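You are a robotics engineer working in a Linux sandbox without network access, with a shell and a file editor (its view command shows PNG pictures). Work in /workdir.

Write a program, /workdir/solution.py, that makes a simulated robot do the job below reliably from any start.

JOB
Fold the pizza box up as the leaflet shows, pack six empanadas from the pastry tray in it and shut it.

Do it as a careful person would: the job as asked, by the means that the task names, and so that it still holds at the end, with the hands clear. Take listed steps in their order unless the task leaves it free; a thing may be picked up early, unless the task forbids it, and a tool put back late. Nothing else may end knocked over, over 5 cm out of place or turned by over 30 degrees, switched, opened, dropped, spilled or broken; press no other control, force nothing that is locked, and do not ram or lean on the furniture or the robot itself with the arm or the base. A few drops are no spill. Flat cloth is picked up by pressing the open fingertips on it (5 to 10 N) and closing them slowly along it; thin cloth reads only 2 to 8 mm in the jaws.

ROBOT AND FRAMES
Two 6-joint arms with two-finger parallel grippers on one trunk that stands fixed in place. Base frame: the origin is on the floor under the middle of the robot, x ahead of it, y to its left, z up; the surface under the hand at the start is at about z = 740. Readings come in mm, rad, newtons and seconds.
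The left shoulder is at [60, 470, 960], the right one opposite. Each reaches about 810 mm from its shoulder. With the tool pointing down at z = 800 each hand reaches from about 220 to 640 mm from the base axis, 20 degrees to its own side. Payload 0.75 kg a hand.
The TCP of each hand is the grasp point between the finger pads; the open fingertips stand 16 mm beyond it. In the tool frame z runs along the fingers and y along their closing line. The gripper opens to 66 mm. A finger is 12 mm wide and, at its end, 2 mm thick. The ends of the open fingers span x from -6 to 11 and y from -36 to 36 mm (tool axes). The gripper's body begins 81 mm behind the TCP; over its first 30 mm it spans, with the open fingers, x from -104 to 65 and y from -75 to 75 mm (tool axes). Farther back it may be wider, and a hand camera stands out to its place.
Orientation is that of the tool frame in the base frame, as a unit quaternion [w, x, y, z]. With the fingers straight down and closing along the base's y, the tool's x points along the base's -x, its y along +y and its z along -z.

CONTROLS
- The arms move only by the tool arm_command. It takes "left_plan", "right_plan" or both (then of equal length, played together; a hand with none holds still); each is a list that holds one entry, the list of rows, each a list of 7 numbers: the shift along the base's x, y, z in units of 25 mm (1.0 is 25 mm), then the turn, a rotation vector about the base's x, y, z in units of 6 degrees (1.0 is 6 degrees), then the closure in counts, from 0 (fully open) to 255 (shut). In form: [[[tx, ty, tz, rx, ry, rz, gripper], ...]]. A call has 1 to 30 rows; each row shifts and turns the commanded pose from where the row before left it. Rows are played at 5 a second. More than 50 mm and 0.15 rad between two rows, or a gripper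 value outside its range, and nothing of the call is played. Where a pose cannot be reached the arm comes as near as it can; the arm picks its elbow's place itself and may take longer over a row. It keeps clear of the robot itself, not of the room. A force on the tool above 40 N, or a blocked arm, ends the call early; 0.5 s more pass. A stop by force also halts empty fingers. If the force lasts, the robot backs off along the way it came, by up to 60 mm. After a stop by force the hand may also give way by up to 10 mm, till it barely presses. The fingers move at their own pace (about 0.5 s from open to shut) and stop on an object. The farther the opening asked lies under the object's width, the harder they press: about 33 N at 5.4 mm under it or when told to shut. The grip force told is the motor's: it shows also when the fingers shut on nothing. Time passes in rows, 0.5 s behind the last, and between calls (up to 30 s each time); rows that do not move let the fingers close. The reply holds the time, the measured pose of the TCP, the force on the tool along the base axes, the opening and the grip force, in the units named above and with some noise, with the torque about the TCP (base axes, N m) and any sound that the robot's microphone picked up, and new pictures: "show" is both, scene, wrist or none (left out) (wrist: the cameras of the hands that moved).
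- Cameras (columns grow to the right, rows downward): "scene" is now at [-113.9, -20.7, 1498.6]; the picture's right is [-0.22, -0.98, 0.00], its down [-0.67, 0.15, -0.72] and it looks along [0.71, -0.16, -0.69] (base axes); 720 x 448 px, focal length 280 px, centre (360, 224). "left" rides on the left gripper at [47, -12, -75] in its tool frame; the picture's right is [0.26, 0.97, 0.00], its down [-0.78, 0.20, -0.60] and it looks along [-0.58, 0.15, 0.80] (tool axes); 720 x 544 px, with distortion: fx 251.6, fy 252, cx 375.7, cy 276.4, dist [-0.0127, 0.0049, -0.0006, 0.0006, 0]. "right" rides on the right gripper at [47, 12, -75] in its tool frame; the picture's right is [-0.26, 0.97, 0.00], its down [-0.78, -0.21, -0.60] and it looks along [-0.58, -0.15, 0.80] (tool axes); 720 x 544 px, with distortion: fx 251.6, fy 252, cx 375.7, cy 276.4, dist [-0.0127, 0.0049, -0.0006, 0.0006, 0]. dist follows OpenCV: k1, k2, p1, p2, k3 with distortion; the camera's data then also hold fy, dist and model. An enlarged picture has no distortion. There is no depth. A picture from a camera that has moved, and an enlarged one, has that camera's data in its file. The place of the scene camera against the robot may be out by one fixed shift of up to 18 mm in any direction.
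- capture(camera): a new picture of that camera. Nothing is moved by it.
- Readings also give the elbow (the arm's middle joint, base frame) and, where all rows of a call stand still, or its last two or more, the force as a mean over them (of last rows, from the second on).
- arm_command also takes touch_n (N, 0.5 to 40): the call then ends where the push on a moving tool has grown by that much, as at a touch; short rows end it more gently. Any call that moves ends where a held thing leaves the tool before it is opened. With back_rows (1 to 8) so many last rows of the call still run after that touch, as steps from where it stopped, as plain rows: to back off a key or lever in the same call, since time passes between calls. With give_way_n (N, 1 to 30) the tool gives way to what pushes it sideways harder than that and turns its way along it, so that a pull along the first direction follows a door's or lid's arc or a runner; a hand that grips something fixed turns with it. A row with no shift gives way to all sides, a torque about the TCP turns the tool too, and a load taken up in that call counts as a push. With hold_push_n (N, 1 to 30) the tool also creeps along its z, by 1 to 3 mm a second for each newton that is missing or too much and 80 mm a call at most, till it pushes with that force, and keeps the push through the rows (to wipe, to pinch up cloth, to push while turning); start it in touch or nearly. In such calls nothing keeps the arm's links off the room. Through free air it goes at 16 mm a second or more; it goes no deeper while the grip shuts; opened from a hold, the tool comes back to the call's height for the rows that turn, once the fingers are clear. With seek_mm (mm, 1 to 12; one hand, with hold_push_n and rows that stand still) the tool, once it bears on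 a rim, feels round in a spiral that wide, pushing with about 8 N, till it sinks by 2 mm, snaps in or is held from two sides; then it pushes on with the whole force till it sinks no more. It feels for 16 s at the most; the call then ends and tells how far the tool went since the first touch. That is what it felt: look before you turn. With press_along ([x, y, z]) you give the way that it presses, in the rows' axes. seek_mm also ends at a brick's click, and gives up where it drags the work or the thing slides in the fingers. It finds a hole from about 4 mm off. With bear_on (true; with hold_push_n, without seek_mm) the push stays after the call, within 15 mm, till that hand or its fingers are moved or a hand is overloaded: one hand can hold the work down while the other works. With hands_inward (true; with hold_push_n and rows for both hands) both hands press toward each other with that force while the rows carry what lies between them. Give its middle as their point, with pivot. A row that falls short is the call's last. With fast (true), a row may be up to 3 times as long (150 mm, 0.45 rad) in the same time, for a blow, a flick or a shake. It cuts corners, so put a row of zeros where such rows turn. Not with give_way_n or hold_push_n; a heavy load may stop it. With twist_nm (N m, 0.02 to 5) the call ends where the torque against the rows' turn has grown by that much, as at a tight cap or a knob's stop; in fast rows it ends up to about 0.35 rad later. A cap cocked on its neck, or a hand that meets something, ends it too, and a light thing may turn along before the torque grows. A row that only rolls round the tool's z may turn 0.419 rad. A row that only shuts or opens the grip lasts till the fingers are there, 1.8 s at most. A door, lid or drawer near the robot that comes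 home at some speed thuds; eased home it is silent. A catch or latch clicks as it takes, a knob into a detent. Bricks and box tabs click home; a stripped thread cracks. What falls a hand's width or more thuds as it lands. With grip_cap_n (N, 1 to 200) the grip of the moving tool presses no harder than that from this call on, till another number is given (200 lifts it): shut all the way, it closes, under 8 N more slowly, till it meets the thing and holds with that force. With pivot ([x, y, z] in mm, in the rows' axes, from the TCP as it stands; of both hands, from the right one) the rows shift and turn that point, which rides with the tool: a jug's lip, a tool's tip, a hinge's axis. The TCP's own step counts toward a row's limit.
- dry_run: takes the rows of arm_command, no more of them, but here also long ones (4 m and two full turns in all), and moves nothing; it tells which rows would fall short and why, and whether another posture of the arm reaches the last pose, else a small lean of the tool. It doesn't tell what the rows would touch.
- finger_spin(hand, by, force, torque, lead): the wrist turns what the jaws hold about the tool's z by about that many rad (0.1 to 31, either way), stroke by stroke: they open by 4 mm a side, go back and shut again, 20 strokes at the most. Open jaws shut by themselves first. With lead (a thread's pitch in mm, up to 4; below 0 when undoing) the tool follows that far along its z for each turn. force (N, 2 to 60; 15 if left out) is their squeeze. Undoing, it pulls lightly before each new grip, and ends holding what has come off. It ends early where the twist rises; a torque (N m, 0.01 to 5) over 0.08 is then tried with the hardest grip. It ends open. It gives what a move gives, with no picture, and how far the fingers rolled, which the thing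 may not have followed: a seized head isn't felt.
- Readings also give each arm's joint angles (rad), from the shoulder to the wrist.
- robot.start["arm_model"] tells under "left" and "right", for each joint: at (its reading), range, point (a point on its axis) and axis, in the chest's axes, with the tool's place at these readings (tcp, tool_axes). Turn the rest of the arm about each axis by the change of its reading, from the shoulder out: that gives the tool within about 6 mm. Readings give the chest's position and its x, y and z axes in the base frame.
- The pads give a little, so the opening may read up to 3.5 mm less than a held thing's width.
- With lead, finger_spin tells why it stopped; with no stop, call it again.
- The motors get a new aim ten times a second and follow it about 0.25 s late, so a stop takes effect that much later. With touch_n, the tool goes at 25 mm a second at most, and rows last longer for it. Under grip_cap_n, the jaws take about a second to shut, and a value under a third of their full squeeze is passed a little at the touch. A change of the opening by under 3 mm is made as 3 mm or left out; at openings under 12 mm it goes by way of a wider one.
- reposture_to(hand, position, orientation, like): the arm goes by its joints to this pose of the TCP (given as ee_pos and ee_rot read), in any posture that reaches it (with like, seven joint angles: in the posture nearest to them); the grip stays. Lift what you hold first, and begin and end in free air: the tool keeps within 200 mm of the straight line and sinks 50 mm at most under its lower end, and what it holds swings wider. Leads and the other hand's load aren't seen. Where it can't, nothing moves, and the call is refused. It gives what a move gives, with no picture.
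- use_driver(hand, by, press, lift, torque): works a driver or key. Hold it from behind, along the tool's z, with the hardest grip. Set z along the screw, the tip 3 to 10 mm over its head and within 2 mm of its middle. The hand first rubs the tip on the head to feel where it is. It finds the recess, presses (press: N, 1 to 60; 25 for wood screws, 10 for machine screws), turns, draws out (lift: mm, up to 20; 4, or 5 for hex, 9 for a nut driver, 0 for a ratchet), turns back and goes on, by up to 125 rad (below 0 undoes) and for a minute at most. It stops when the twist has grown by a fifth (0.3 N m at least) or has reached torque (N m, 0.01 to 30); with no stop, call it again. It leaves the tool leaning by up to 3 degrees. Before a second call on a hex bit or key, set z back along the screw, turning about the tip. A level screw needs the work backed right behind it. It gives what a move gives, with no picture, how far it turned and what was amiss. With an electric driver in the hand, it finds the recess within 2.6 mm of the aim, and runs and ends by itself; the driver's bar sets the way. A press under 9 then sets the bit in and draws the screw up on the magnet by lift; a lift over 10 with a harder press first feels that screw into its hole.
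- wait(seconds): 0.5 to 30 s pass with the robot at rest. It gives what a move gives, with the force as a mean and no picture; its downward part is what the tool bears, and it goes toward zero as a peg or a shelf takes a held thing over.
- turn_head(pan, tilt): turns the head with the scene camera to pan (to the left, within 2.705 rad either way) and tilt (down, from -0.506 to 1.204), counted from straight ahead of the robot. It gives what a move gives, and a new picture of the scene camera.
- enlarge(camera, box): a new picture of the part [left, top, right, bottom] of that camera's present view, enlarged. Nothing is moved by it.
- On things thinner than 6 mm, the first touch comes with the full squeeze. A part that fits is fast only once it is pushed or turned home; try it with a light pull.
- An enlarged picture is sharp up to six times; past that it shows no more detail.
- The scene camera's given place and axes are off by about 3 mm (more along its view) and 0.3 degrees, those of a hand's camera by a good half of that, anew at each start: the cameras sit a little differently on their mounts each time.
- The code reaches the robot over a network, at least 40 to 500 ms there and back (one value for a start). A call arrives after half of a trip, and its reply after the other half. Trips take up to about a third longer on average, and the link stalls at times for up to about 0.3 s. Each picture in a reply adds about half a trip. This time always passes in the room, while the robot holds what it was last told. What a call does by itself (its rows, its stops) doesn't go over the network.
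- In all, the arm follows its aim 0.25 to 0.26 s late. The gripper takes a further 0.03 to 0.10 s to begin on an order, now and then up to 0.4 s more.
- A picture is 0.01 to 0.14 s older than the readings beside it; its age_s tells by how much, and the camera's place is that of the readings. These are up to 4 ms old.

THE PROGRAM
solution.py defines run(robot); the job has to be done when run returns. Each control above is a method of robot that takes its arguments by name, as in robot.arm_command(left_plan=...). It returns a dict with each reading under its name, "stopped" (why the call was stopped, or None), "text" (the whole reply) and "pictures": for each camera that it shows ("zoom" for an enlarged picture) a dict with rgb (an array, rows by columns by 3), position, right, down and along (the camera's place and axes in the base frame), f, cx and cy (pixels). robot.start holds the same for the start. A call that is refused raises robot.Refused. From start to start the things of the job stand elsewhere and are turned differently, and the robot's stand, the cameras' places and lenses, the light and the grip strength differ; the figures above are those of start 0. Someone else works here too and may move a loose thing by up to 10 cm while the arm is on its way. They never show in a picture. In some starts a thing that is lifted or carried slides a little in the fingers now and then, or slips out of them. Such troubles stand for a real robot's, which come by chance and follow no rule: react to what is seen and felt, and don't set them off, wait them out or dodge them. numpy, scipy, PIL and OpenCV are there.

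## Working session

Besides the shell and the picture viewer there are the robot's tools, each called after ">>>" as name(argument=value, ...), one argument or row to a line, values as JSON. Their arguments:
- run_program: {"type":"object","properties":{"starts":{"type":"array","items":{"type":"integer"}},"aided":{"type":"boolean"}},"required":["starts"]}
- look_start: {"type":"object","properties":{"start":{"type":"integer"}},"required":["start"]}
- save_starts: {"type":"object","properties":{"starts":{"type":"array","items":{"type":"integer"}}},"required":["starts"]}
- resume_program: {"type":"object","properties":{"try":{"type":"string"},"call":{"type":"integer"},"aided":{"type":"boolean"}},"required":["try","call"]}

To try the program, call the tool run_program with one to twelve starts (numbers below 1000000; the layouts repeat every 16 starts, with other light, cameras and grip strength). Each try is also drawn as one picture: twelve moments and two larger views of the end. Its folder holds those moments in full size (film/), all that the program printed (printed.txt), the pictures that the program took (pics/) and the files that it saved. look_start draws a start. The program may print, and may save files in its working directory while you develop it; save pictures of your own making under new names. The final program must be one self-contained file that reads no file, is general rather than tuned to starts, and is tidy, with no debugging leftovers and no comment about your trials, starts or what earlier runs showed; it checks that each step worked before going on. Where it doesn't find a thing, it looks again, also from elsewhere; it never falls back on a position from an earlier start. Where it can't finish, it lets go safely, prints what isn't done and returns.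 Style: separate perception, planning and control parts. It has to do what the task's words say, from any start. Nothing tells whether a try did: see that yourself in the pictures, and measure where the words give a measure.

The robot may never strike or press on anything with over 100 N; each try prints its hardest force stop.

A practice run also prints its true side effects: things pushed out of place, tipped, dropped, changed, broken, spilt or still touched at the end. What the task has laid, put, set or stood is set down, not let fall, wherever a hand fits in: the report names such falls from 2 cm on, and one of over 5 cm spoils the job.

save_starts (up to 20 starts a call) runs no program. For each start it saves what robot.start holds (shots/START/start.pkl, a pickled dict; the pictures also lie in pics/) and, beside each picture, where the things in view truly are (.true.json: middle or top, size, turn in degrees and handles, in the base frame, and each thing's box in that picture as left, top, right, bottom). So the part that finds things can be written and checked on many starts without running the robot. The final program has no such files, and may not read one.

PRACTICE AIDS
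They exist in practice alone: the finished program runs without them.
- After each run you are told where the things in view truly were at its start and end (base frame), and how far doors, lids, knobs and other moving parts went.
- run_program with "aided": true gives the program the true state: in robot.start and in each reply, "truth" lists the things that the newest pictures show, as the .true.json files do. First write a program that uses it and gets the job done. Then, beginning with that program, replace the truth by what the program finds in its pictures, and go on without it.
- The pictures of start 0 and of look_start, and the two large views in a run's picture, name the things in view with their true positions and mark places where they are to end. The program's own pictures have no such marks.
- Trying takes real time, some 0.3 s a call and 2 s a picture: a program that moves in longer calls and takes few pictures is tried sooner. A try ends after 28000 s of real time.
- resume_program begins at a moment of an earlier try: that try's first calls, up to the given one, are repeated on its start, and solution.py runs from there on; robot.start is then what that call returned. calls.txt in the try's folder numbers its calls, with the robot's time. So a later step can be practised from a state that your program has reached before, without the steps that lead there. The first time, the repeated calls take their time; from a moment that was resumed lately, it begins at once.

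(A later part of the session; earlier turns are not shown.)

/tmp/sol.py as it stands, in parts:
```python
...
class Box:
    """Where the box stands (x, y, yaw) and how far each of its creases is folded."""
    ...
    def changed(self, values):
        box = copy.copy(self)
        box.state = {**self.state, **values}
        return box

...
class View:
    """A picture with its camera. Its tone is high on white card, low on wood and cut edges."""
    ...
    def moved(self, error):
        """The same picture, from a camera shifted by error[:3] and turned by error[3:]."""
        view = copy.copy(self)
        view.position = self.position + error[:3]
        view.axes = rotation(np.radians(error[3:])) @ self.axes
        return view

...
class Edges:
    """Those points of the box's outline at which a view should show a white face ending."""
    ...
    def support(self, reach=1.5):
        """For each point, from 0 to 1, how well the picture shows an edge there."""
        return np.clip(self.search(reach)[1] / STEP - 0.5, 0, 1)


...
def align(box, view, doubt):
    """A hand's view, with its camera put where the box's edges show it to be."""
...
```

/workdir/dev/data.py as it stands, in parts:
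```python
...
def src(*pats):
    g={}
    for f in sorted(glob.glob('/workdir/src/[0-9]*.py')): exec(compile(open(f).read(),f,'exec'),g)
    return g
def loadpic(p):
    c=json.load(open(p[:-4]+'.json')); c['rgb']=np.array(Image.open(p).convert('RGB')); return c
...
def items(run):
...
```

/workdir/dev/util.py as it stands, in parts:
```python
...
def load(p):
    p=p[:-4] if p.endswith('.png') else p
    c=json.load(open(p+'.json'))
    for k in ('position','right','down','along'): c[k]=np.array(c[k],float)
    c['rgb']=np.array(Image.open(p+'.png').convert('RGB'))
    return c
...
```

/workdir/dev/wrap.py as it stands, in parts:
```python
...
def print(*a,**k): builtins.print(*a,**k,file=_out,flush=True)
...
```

```bash
cd /workdir; cat runs/057_start3/out.txt; echo; cat runs/057_start9/out.txt
```

```text
== finding the box, the tray and the leaflet
  look#13 445,-312,2 e[-2.2 15.9  0.1] s0.85 w0.56 [  3.5 -19.   -7.2] 
  look#16 445,-312,2 e[-2.3 15.9  0.1] s0.88 w0.83 [-11.   33.6   4.8] 
  look#19 445,-312,2 e[-2.3 15.9  0.2] s0.85 w0.71 [-2.  34.6  2.7] 
  look#22 445,-312,2 e[-2.3 15.9  0.1] s0.88 w0.78 [-4.8 33.3  6.8] 
  look#25 445,-312,2 e[-2.3 15.9  0.1] s0.88 w0.66 [ 1.6 17.6  2. ] 
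  look#28 445,-312,2 e[-2.5 15.9  0.2] s0.84 w0.84 [-10.8  24.4   7.7] 
  look#31 445,-312,2 e[-2.3 15.9  0.1] s0.86 w0.79 [-9.9 21.7  8.7] 
  look#34 445,-312,2 e[-2.4 15.9  0.1] s0.88 w0.80 [-10.   26.6   6.2] 
  look#37 445,-312,2 e[-2.3 15.9  0.1] s0.85 w0.81 [-7.2 17.5  4.3] 
  look#40 445,-312,2 e[-2.3 15.9  0.1] s0.88 w0.75 [-2.  26.7  7.5] 
  look#43 445,-312,2 e[-2.3 15.8  0.1] s0.88 w0.63 [ 2.2  6.1 -1.4] 
  look#46 445,-312,2 e[-2.4 15.9  0.2] s0.84 w0.24 [-3.8  4.5 -4. ] 
FAILED Failure("the right hand's camera does not make out the box") ['survey:1256', 'g:1732', 'calibrate:1234']  [ 447.4 -328.3    2.2]

== finding the box, the tray and the leaflet
  look#13 383,-307,-8 e[ 9.2  6.6 -0.4] s0.84 w0.86 [9.7 6.5 4.5] 
  look#16 383,-307,-8 e[ 9.3  6.5 -0.4] s0.84 w0.78 [-2.9  1.4 -1.7] 
  look#19 383,-307,-8 e[ 9.2  6.6 -0.4] s0.81 w0.82 [ 0.5 -4.8  0.7] 
  look#22 383,-307,-8 e[ 9.2  6.6 -0.4] s0.83 w0.78 [ 1.1 -2.7 -1.4] 
  look#25 383,-307,-8 e[ 9.3  6.6 -0.4] s0.87 w0.81 [0.8 2.  0.5] 
  look#28 383,-307,-8 e[ 9.3  6.5 -0.4] s0.79 w0.80 [-1.4  0.6  0.3] 
  cal right 6 [-0.7 -0.3 -0.2  1.   1.9  2.8  0.   0.   0.2  0.1  0.1 -0. ] [12.1  7.4 -0.5  1.2 -0.3 -1.8]
  look#32 371,-314,-8 e[-2.9 -0.9 -0.4] s0.84  
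  tray [350.8  89.6] -36.0 room 559.0
CK0 call 35 t 74 real 81  [ 373.4 -313.6   -8. ]
== folding the side walls up
  look#39 371,-315,-8 e[-2.8 -0.9 -0.4] s0.87  
  look#43 373,-330,-8 e[-3.  -0.6 -0.3] s0.87  
  look#45 373,-330,-8 e[-3.2 -0.8 -0.2] s0.84  
  look#49 385,-339,-7 e[-2.8 -0.8 -0.5] s0.82  
  look#51 385,-339,-7 e[-3.1 -0.8 -0.4] s0.84  
  look#55 363,-340,-5 e[-3.2 -0.6 -0.3] s0.81  
  look#57 363,-340,-5 e[-3.3 -0.6 -0.3] s0.85  
  look#61 371,-340,-4 e[-3.2 -0.5 -0.4] s0.85  
  look#63 371,-340,-4 e[-3.1 -0.6 -0.4] s0.81  
  look#67 362,-339,-3 e[-3.  -0.6 -0.3] s0.84  
  look#70 362,-340,-3 e[-3.  -0.9 -0.3] s0.83 w0.89 [ 1.7 -1.1 -0.5] fs=-0/0
  stroke far side aim 145 sq 12 full False
  look#82 360,-341,-3 e[-3.1 -0.5 -0.6] s0.82 w0.95 [ 0.4  0.1 -0.4] fs=0/0
  stroke far side aim 145 sq 16 full False
  look#93 360,-341,-3 e[-3.  -0.5 -0.4] s0.84 w0.90 [-0.1  0.  -0.4] fs=0/0
  stroke far side aim 145 sq 20 full False
  look#104 353,-344,-2 e[-3.1 -0.5 -0.5] s0.83 w0.92 [ 0.7 -0.2 -0.7] fs=1/2
  stroke far side aim 145 sq 20 full False
  look#116 347,-345,-2 e[-2.7 -0.9 -0.4] s0.85 w0.82 [ 0.8 -0.6  0.8] fs=15/16
  stroke far side aim 145 sq 12 full False
  look#127 340,-347,-2 e[-3.1 -0.6 -0.4] s0.81 w0.68 [ 0.2 -0.5 -0.1] fs=33/36
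  stroke far side aim 145 sq 12 full False
  look#138 329,-350,-2 e[-3.7 -0.7 -0.3] s0.81 w0.57 [-1.4  0.5 -0. ] fs=71/71
  look#140 329,-350,-2 e[-3.5 -0.5 -0.4] s0.87  
  look#144 360,-339,-2 e[-3.2 -0.6 -0.5] s0.82  
  look#147 361,-339,-2 e[-2.8 -0.7 -0.5] s0.79 w0.73 [-1.   1.7 -1. ] fs=72/70
   stop#154 held stroke:1339
  stroke far side aim 145 sq 12 full True
  look#158 350,-341,-0 e[-3.1 -0.7 -0.4] s0.80 w0.59 [-0.5  0.4 -0.3] fs=77/77
  stroke far side aim 151 sq 12 full True
  look#171 347,-341,0 e[-3.2 -0.6 -0.4] s0.78 w0.74 [ 0.6 -0.2  0.1] fs=87/87
  look#173 347,-341,-0 e[-3.2 -0.5 -0.5] s0.82  
  look#177 421,-339,-0 e[-4.  -1.2 -0.7] s0.78  
  look#180 421,-339,-0 e[-4.1 -1.2 -0.7] s0.77 w0.74 [-0.8 -1.3  0.1] ns=-0/0
  stroke near side aim 145 sq 12 full False
  look#192 420,-340,-0 e[-3.7 -1.1 -0.7] s0.76 w0.74 [-0.3 -0.  -0.2] ns=-0/0
  stroke near side aim 145 sq 16 full False
  look#204 418,-341,-1 e[-4.  -1.1 -0.7] s0.76 w0.75 [-0.3  0.1  0.2] ns=-0/0
   stop#209 right hand): the force on the tool passed its limit at 40 N  stroke:1337
  stroke near side aim 145 sq 20 full False
  look#213 420,-342,-1 e[-4.  -1.  -0.7] s0.77 w0.74 [-0.1 -0.2 -0.1] ns=0/1
  stroke near side aim 145 sq 20 full False
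  look#227 422,-341,-1 e[-3.8 -1.2 -0.7] s0.76 w0.70 [ 0.1  0.5 -0.1] ns=3/4
  stroke near side aim 145 sq 20 full False
  look#239 423,-342,-1 e[-3.9 -1.  -0.6] s0.77 w0.72 [-0.3 -0.2 -0.7] ns=3/4
  stroke near side aim 145 sq 20 full False
  look#252 431,-343,-2 e[-3.9 -1.1 -0.8] s0.68 w0.74 [ 0.7  0.2 -0. ] ns=9/10
   stop#258 held stroke:1339
  stroke near side aim 145 sq 20 full False
  look#262 433,-344,-3 e[-4.1 -1.  -0.8] s0.68 w0.63 [-0.5 -0.   0.7] ns=28/28
   stop#268 held stroke:1339
  stroke near side aim 145 sq 12 full False
  look#272 441,-346,-4 e[-4.  -1.1 -0.7] s0.69 w0.64 [-0.3 -0.6  0.3] ns=42/43
  stroke near side aim 145 sq 12 full False
  look#287 446,-346,-4 e[-4.  -1.1 -0.8] s0.72 w0.48 [-0.4 -0.1  0.2] ns=69/74
  stroke near side aim 145 sq 12 full True
  look#299 446,-344,-4 e[-3.8 -1.2 -0.8] s0.70 w0.53 [-0.3 -0.3 -0. ] ns=86/86
CK1 call 300 t 569 real 738 fbe=-5 ffe=-10 fs=86 nbe=-11 nfe=-11 ns=86 [ 450.2 -343.2   -3.6]
== turning the ears in
  look#303 447,-345,-4 e[-3.2 -1.4 -0.5] s0.65  
  look#307 426,-336,-2 e[-3.9 -1.2 -0.6] s0.68  
  look#310 426,-336,-2 e[-4.2 -1.2 -0.7] s0.71 w0.58 [-1.   0.1  0.9] ns=77/86 nfe=45/-11
  look#319 424,-336,-2 e[-3.9 -0.9 -0.7] s0.68 w0.62 [-0.1  1.6  0.5] nfe=74/-12 ns=71/72
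  look#323 425,-336,-2 e[-3.5 -0.9 -0.5] s0.53 w0.51 [ 2.5 -2.6 -3.9] ns=83/72 nbe=-9/-11
  look#333 412,-315,6 e[-3.7 -0.7 -0.7] s0.75 w0.67 [-0.5  0.   1.2] nbe=84/83 ns=77/82
  look#335 412,-315,6 e[-3.  -0.7 -0.5] s0.76  
  look#339 348,-372,7 e[-3.1 -0.3 -0.5] s0.70  
  look#341 348,-372,7 e[-3.  -0.7 -0.3] s0.75  
  look#345 332,-371,5 e[-3.1  0.2 -0.3] s0.77  
  look#347 332,-371,6 e[-3.4  0.  -0.3] s0.77  
  look#351 357,-371,3 e[-3.6 -0.6 -0.4] s0.71  
  look#353 357,-371,3 e[-3.3 -0.7 -0.3] s0.73  
  look#357 350,-369,2 e[-3.3 -0.5 -0.4] s0.76  
  look#360 349,-369,2 e[-3.4 -0.5 -0.5] s0.81 w0.79 [ 0.2 -1.   0.2] fs=86/86 fbe=-6/-8
  look#370 369,-348,-8 e[-2.8 -0.7 -0.4] s0.82 w0.74 [-1.4  2.5  0.3] fbe=81/83 fs=85/84
  look#372 369,-348,-8 e[-2.9 -0.8 -0.4] s0.82  
  look#376 367,-373,-8 e[-3.1 -0.8 -0.5] s0.80  
  look#378 366,-373,-8 e[-3.4 -1.  -0.4] s0.78  
  look#382 382,-371,-7 e[-3.1 -1.  -0.2] s0.76  
  look#384 382,-371,-7 e[-3.1 -0.8 -0.4] s0.84  
  look#388 350,-369,-5 e[-3.1 -0.8 -0.5] s0.82  
  look#390 350,-369,-5 e[-3.2 -0.6 -0.5] s0.81  
  look#394 366,-371,-4 e[-2.9 -0.8 -0.4] s0.79  
  look#396 366,-371,-4 e[-3.2 -0.8 -0.5] s0.81  
  look#400 353,-371,-2 e[-3.1 -0.3 -0.4] s0.80  
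  look#403 353,-371,-2 e[-2.8 -0.5 -0.4] s0.83 w0.77 [0.6 1.  0.3] fs=85/84 ffe=-9/-10
  look#413 364,-386,4 e[-3.6 -0.8 -0.4] s0.79 w0.82 [-0.  -1.4  0.9] ffe=87/86 fs=85/84
CK2 call 414 t 812 real 1051 fbe=83 ffe=86 fs=84 nbe=83 nfe=-11 ns=82 [ 367.5 -385.1    4. ]
== folding the front wall up and over
  tray [350.6  89.7] -36.0 room 559.0
  look#418 364,-386,3 e[-3.4 -0.9 -0.5] s0.80  
  look#422 387,-305,3 e[-2.9 -1.  -0.4] s0.80  
  look#424 387,-305,4 e[-2.5 -1.  -0.3] s0.73  
  look#428 384,-306,3 e[-2.6 -0.7 -0.3] s0.81  
  look#430 383,-306,3 e[-2.5 -0.8 -0.4] s0.77  
  look#434 394,-305,2 e[-3.8 -0.9 -0.6] s0.83  
  look#436 394,-305,2 e[-3.9 -1.1 -0.6] s0.74  
  look#440 387,-304,2 e[-2.6 -0.8 -0.2] s0.80  
  look#444 387,-304,2 e[-2.5 -1.  -0.3] s0.78 w0.66 [-0.2  0.5  0. ] wt=-0/-0
  stroke wall top aim 85 sq 12 full False
  look#455 386,-306,2 e[-2.4 -0.9 -0.4] s0.80 w0.67 [ 0.4 -0.1  0.7] wt=6/8
  stroke wall top aim 85 sq 16 full False
  look#467 385,-313,3 e[-2.4 -0.8 -0.4] s0.76 w0.70 [ 0.4 -0.1  0.4] wt=14/15
  stroke wall top aim 85 sq 20 full False
  look#478 383,-321,3 e[-2.5 -0.9 -0.4] s0.74 w0.71 [-0.4  0.2  0.4] wt=19/19
  stroke wall top aim 85 sq 20 full False
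  look#489 381,-323,4 e[-2.6 -0.9 -0.3] s0.77 w0.69 [-0.1 -0.7  0.4] wt=32/31
  look#491 381,-323,3 e[-2.8 -0.8 -0.4] s0.79  
  look#495 382,-278,4 e[-2.4 -0.8 -0.3] s0.79  
  look#497 382,-278,4 e[-2.6 -0.9 -0.3] s0.76  
  look#501 395,-278,3 e[-3.3 -1.2 -0.8] s0.75  
  look#503 395,-278,3 e[-2.8 -1.  -0.9] s0.76  
  look#507 386,-278,2 e[-2.1 -1.1 -0.4] s0.80  
  look#514 386,-278,2 e[-2.1 -1.1 -0.5] s0.81 w0.40 [ -2.2 -45.6  10.9] 
  look#517 386,-278,2 e[-2.1 -1.1 -0.4] s0.79 w0.91 [-2.   1.7  0.5] 
  look#520 386,-278,2 e[-2.3 -0.8 -0.3] s0.78 w0.60 [ 1.8 -1.1 -0.7] 
  look#523 386,-278,2 e[-2.2 -0.8 -0.3] s0.73 w0.60 [-1.5 -0.1 -2.3] 
  look#526 386,-278,2 e[-2.2 -0.6 -0.2] s0.81 w0.74 [-3.6 -4.4  1.9] 
  look#529 386,-278,2 e[-2.2 -0.8 -0.3] s0.77 w0.75 [-0.3 -0.3 -0.6] 
  look#532 386,-278,2 e[-2.3 -0.8 -0.3] s0.80 w0.82 [ 1.2  0.1 -1.4] 
  look#535 385,-278,2 e[-2.3 -0.8 -0.3] s0.80 w0.88 [-0.9  1.3  2.6] 
  cal left 7 [-0.3  0.3 -0.4  0.8 -0.6 -0.9  0.  -0.   0.2  0.1 -0.1  0. ] [-6.7 -0.1  0.7  1.   2.9 -0.5]
  look#541 386,-278,2 e[-2.4 -1.  -0.3] s0.78 w0.67 [ 4.4 -0.1 -3.2] 
   !!#546 left hand OOR: row 1 (row 1: the arm would meet the robot's body; short by 13.0 mm and 0.0 rad)
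   !!#557 left hand OOR: row 1 (row 1: the arm would meet the robot's body; short by 6.0 mm and 0.0 rad)
   !!#558 left hand OOR: row 1 (row 1: the arm would meet the robot's body; short by 13.0 mm and 0.017 rad)
  raised fbe=83 ffe=85 fs=84 fw=18 nbe=82 nfe=-15 ns=80 wt=40 [ 387.  -281.     4.1]
  pushed fbe=82 ffe=86 fs=83 fw=16 nbe=82 nfe=-14 ns=80 wt=40 [ 392.9 -267.     5. ]
  look#576 395,-266,3 e[ 2.1  1.1 -1.8] s0.37  fw=26/16
  look#583 394,-266,3 e[ 1.6  0.3 -1.5] s0.46  fw=69/16
  look#586 395,-267,4 e[ 2.3  0.  -1.1] s0.37  
  look#589 394,-266,3 e[ 1.6  0.5 -1.6] s0.45  
  look#593 387,-280,4 e[ 1.8 -0.4 -1.1] s0.40  
  look#596 386,-280,3 e[ 1.4 -0.  -1.4] s0.42  
  look#597 386,-280,3 e[ 1.4 -0.1 -1.4] s0.51  
  look#599 387,-279,3 e[ 2.2  0.5 -1.8] s0.39  
  look#602 386,-280,3 e[ 1.6  0.3 -1.6] s0.49  
  look#606 380,-282,3 e[ 1.9 -0.1 -1.3] s0.43  
  look#609 380,-282,3 e[ 2.1 -0.5 -1.2] s0.46  
  look#612 379,-282,3 e[ 0.8 -0.2 -1. ] s0.44  
  look#616 380,-282,3 e[ 1.9 -0.4 -1.2] s0.47  
  look#620 390,-282,2 e[ 1.3 -0.5 -1.1] s0.40  
  look#624 391,-282,2 e[ 2.2 -0.3 -1.1] s0.41  
  look#625 391,-282,2 e[ 2.3 -0.4 -1.1] s0.44  
FAILED Failure('the box cannot be made out') ['fold_front:1457', 'insist:1742', 'insist:1284', 'a:1740', 'attempt:1444', 'place:1311', 'insist:1742', 'insist:1284', 'a:1740', 'drag:1308', 'look:1224'] fbe=82 ffe=85 fs=83 fw=16 nbe=82 nfe=-14 ns=80 wt=40 [ 388.6 -281.8    3.3]
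```

```bash
cd /workdir; ls -ld --time-style=full-iso runs/05[0-7]* | awk '{print $6,$7,$9}'; ls runs/057_start9 runs/057_start9/pics | head -30; ls -l --time-style=full-iso runs/057_start*/{ck0.pkl,out.txt,log.pkl,film.png} 2>/dev/null| awk '{print $7,$9}'; head -5 runs/057_start9/calls.txt; cat dev/data.py
```

```text
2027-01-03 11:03:52.366725570 runs/050_start3
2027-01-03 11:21:42.042770687 runs/051_start3
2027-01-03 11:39:42.938816277 runs/052_start3
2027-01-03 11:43:01.694824660 runs/053_start3
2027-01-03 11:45:52.082831847 runs/054_start3
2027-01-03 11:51:13.170845390 runs/055_start3
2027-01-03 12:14:22.586903993 runs/056_start12
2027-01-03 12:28:03.302938610 runs/057_start3
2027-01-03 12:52:15.454999859 runs/057_start9
runs/057_start9:
calls.txt
ck0.pkl
ck1.pkl
ck2.pkl
film
film.png
log.pkl
looks.pkl
out.txt
pics
printed.txt
solution.py

runs/057_start9/pics:
000_left.json
000_left.png
000_right.json
000_right.png
000_scene.json
000_scene.png
010_scene.json
010_scene.png
011_zoom.json
011_zoom.png
012_zoom.json
012_zoom.png
016_zoom.json
016_zoom.png
017_right.json
00:00:00.000000000 runs/057_start3/film.png
12:27:56.494289570 runs/057_start3/log.pkl
12:27:56.490938322 runs/057_start3/out.txt
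12:27:33.062082950 runs/057_start9/ck0.pkl
00:00:00.000000000 runs/057_start9/film.png
12:51:46.538998639 runs/057_start9/log.pkl
12:51:46.518998639 runs/057_start9/out.txt
1 1.0 s arm_command
2 7.7 s arm_command
3 12.7 s arm_command
4 13.7 s arm_command
5 20.3 s arm_command
import sys,glob,json,pickle,re; sys.path.insert(0,'/workdir/dev')
import numpy as np
from PIL import Image
def src(*pats):
    g={}
    for f in sorted(glob.glob('/workdir/src/[0-9]*.py')): exec(compile(open(f).read(),f,'exec'),g)
    return g
def loadpic(p):
    c=json.load(open(p[:-4]+'.json')); c['rgb']=np.array(Image.open(p).convert('RGB')); return c
NAME={'left':'far','right':'near'}
def myname(n):
    n=n.replace('pizza box ','').replace('lid wing','wing').replace('lid flap','flap')
    return ' '.join(NAME.get(w,w) for w in n.split())
PIV={'pizza box':(0,0),'back wall':(0,-111.6),'front wall':(0,111.6),'far side':(126.5,0),'near side':(-126.5,0)}
def truepose(T):
    a=[];b=[];y0=None
    for t in T:
        n=myname(t['name'])
        if n in PIV: a.append(PIV[n]); b.append(t.get('pivot',t['centre'])[:2])
        if n=='pizza box': y0=t['yaw']+180
    if len(a)<3: return None
    a=np.array(a,float);b=np.array(b,float);a0,b0=a.mean(0),b.mean(0);H=(a-a0).T@(b-b0); y=np.arctan2(H[0,1]-H[1,0],H[0,0]+H[1,1])
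    c,s=np.cos(y),np.sin(y); o=b0-np.array([[c,-s],[s,c]])@a0
    return o[0],o[1],np.degrees(y)
def items(run):
    log=pickle.load(open(run+'/log.pkl','rb')); files={}
    for f in sorted(glob.glob(run+'/pics/*.json')):
        if 'true' in f: continue
        c=json.load(open(f)); files.setdefault(f.split('_')[-1][:-5],[]).append((f[:-5]+'.png',np.array(c['position'])))
    st={}; last=None; out=[]
    for j,(n,k,r,P) in enumerate(log):
        if 'right_ee_pos' in r: last=r
        T=r.get('truth',[]); st.update({myname(t['name']):t['now'] for t in T if 'now' in t}); p=truepose(T)
        if p: st.update(zip(('x','y','yaw'),p))
        for cam,c in P.items():
            L=files.get(cam,[])
            while L:
                f,pos=L.pop(0)
                if np.abs(pos-np.array(c['position'])).max()<.06: out.append([f,cam,last,dict(st),j]); break
    return out
```

View /workdir/runs/057_start9/film.png

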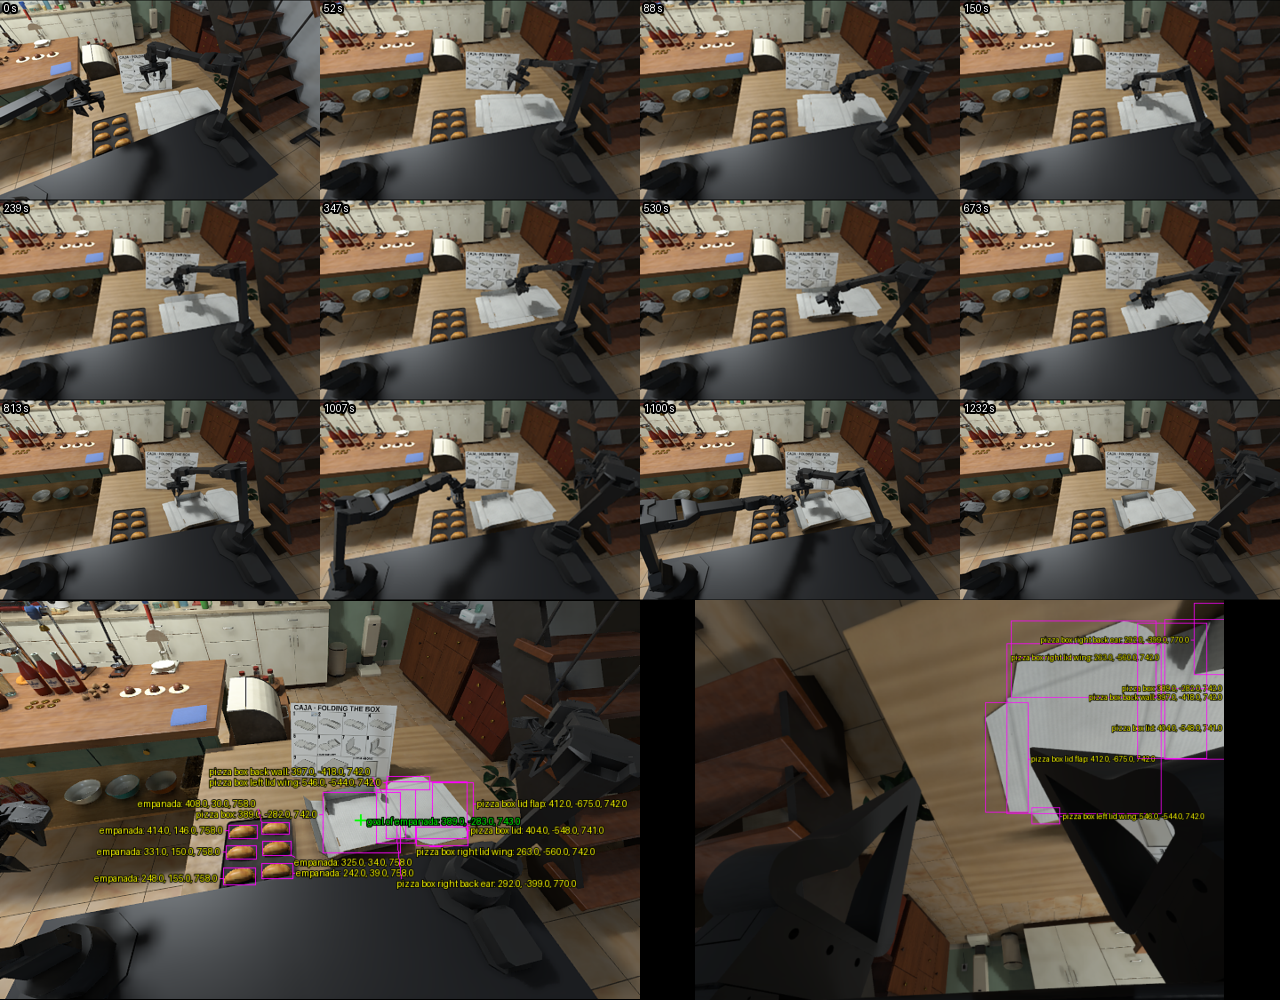

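```bash
cd /workdir; ls runs/057_start9/pics | grep png | sed -n '1,24p' | tr '\n' ' '; ls runs/057_start9/pics | grep -c png; sed -n '1,20p' runs/057_start9/calls.txt; cat dev/sheet.py; cat dev/t1.py | head -40; python3 - <<'E'
import pickle
log=pickle.load(open('/workdir/runs/057_start9/log.pkl','rb'))
for j,(n,k,r,P) in enumerate(log[:16]): print(j+1,n,list(P))
print(log[150][2]['text'])
E
```

```text
000_left.png 000_right.png 000_scene.png 010_scene.png 011_zoom.png 012_zoom.png 016_zoom.png 017_right.png 020_zoom.png 021_right.png 024_zoom.png 025_right.png 028_zoom.png 029_right.png 032_zoom.png 033_right.png 035_zoom.png 036_right.png 042_zoom.png 043_zoom.png 044_zoom.png 046_scene.png 050_zoom.png 055_zoom.png 178
1 1.0 s arm_command
2 7.7 s arm_command
3 12.7 s arm_command
4 13.7 s arm_command
5 20.3 s arm_command
6 22.5 s arm_command
7 23.7 s turn_head
8 26.0 s enlarge
9 26.2 s enlarge
10 32.9 s arm_command
11 33.7 s arm_command
12 33.8 s enlarge
13 34.0 s capture
14 39.2 s arm_command
15 39.4 s enlarge
16 39.5 s capture
17 44.8 s arm_command
18 44.9 s enlarge
19 45.1 s capture
20 51.8 s arm_command
import sys,glob
from PIL import Image, ImageDraw
def sheet(files,out,cols=4,w=400,crop=None):
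    ims=[Image.open(f).convert('RGB') for f in files]
    if crop: ims=[i.crop(crop) for i in ims]
    hs=[int(i.height*w/i.width) for i in ims]; h=max(hs)
    W=Image.new('RGB',(cols*w,h*((len(ims)+cols-1)//cols)))
    for k,(i,f) in enumerate(zip(ims,files)):
        i=i.resize((w,hs[k]),Image.LANCZOS); ImageDraw.Draw(i).text((3,3),f.split('/')[-1][:-4],fill=(255,255,0))
        W.paste(i,((k%cols)*w,(k//cols)*h))
    W.save(out)
if __name__=='__main__':
    cols,w=int(sys.argv[1]),int(sys.argv[2]); sheet(sys.argv[3:],'v/s.png',cols,w)
from data import *
globals().update({k:v for k,v in src().items() if not k.startswith('__')})
import base as b0, time
exec(open('/workdir/dev/ctl.py').read().split('LAG0')[0],b0.__dict__)
par=pickle.load(open('/workdir/runs/046_start3/ck_flap.pkl','rb'))[0]
def camtrue(c,r):
    q=b0.qof(r,'right'); p,R=b0.pose(r,'right'); p0,R0=b0.fk('right',q); pt,Rt=b0.fk('right',q+par['dq']+par['flex']*b0.gravity('right',q)); pt=pt+par['base']+p-p0
    v=View(c); dR=Rt@R0.T; v.position=pt+dR@(v.position-p); v.axes=dR@v.axes; return v
def draw(box,v,rgb):
    im=np.ascontiguousarray(rgb[...,::-1]); e=Edges(box,v); s=e.support()
    for p,k in zip(e.pixels,s): cv2.circle(im,tuple(int(round(a*4)) for a in p),5,(0,200,0) if k>.5 else (0,0,255),-1,shift=2)
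    return im,e,s
if __name__=='__main__':
    ims=[]; acc={}; state={}
    for run in ('036','039','046'):
        it=items(f'/workdir/runs/{run}_start3')
        for i,(f,cam,r,st,j) in enumerate(it):
            state.update(st)
            if cam!='right' or 'x' not in state: continue
            nxt=[a for a in it[i:i+4] if a[1]=='scene' and a[4]<=j+3]
            if not nxt: continue
            s2={**state,**nxt[0][3]}
            c=loadpic(f); v=camtrue(c,r); box=Box(0,0,0).changed(s2); t=time.time()
            bx,(v2,)=fit(box,[v],[],[(3,1)]); dt=time.time()-t
            im,e,s=draw(box,v2,c['rgb']); ims.append(im); off,stg=e.search(3)
            print(f[-26:],len(s),s.mean().round(2),(v2.position-v.position).round(1),np.degrees(rotvec(v2.axes@v.axes.T)).round(1),np.median(abs(off[stg>STEP])).round(2),round(dt,2))
    ims=ims[::max(1,len(ims)//6)][:6]; cv2.imwrite('/workdir/v/s.png',cv2.resize(np.vstack([np.hstack(ims[:3]),np.hstack(ims[3:6])]),None,fx=.75,fy=.75,interpolation=cv2.INTER_AREA))
1 arm_command []
2 arm_command []
3 arm_command []
4 arm_command []
5 arm_command []
6 arm_command []
7 turn_head ['scene']
8 enlarge ['zoom']
9 enlarge ['zoom']
10 arm_command []
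11 arm_command []
12 enlarge ['zoom']
13 capture ['right']
14 arm_command []
15 enlarge ['zoom']
16 capture ['right']
time_s: 285.1
left_ee_pos: [269.1, 559.9, 985.9]
left_ee_rot: [-0.001, 0.706, 0.708, 0.001]
left_force: [3.6, 0.5, 1.2]
left_ft_torque: [-0.03, 0.12, -0.02]
left_finger_gap: 66.0
left_finger_force: 0.1
left_joint angles: [-0.403, -0.405, 0.0, 2.224, -0.003, 1.323, -1.972]
left_elbow: [1.7, 445.1, 1259.1]
right_ee_pos: [484.5, -279.7, 770.0]
right_ee_rot: [0.001, 0.722, -0.692, 0.002]
right_force: [-1.4, -1.0, -2.9]
right_ft_torque: [0.05, -0.11, -0.01]
right_finger_gap: 65.9
right_finger_force: 0.1
right_joint angles: [0.424, 0.667, 0.0, 1.587, -0.005, 0.89, -1.185]
right_elbow: [272.0, -375.1, 1159.1]
right joints allow a turn about the tool's z of: [4.189, -1.745]
chest position: [-0.0, 0.0, 959.9]
chest axes: [[1.0, 0.0, 0.0], [0.0, 1.0, 0.0], [0.0, 0.0, 1.0]]
head pan, tilt: [-0.201, 0.85]
```

```bash
cd /workdir; cat > dev/rp.py <<'E'
# offline replay of looks
from data import *
import types, time
G=src(); globals().update({k:v for k,v in G.items() if not k.startswith('__')})
_m=types.ModuleType('sol'); _m.__dict__.update(G); sys.modules['sol']=_m
np.set_printoptions(precision=1,suppress=True,linewidth=200)
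class Look: pass
def runpath(r): return r if r.startswith('/') else '/workdir/runs/'+r
def files(run):
    """call number -> picture file"""
    log=pickle.load(open(run+'/log.pkl','rb')); F={}
    for f in sorted(glob.glob(run+'/pics/*.json'),key=lambda f:int(f.split('/')[-1].split('_')[0])):
        if 'true' in f or f.split('/')[-1].startswith('000_'): continue
        F.setdefault(f.split('_')[-1][:-5],[]).append(f[:-5]+'.png')
    want={}
    for j,(n,k,r,P) in enumerate(log):
        for cam in P: want.setdefault(cam,[]).append(j+1)
    out={}
    for cam,js in want.items():
        fs=F.get(cam,[]); fs=fs[len(fs)-len(js):] if len(fs)>len(js) else fs
        out.update(zip(js,fs))
    return log,out
def looks(run):
    run=runpath(run); log,F=files(run); L={}
    for n,b0,b1,err,w,T,*rest in pickle.load(open(run+'/looks.pkl','rb')):
        l=Look(); l.n=n; l.run=run; l.before=Box(0,0,0).changed(b0); l.after=Box(0,0,0).changed(b1); l.T=T; l.err=err; l.w=w; l.rest=rest
        l.sf=F.get(n-1 if w else n); l.wf=F.get(n) if w else None; l.log=log
        if 'pose' in T: l.true=Box(*T['pose']).changed({k:v for k,v in T.items() if k!='pose'})
        L[n]=l
    return L
def views(l):
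    s=View(loadpic(l.sf),True).moved(l.err); w=None
    if l.w: w=View(loadpic(l.wf)); w.position,w.axes=l.w
    return s,w
def draw(box,v,f,reach=1.5,gain=1):
    im=np.ascontiguousarray(np.clip(loadpic(f)['rgb'][...,::-1]*float(gain),0,255).astype(np.uint8)); e=Edges(box,v); s=e.support(reach)
    for p,k in zip(e.pixels,s): cv2.circle(im,tuple(int(round(a*4)) for a in p),5,(0,200,0) if k>.5 else (0,0,255),-1,shift=2)
    return im
def save(ims,cols=2,w=720):
    ims=[cv2.resize(i,(w,int(i.shape[0]*w/i.shape[1])),interpolation=cv2.INTER_AREA) for i in ims]; h=max(i.shape[0] for i in ims)
    ims=[np.pad(i,((0,h-i.shape[0]),(0,0),(0,0))) for i in ims]; ims+=[ims[0]*0]*(-len(ims)%cols)
    cv2.imwrite('/workdir/v/s.png',np.vstack([np.hstack(ims[i:i+cols]) for i in range(0,len(ims),cols)]))
E
cd dev; cat > /tmp/a.py <<'E'
import sys; sys.path.insert(0,'/workdir/dev')
from rp import *
L=looks('057_start9'); ims=[]
for n in (310,319):
    l=L[n]; s,w=views(l); b=l.after
    w2=align(b,w,1); ims+=[draw(b,s,l.sf),draw(b,w2,l.wf)]
save(ims)
E
python3 /tmp/a.py
```

```text
(no output)
```

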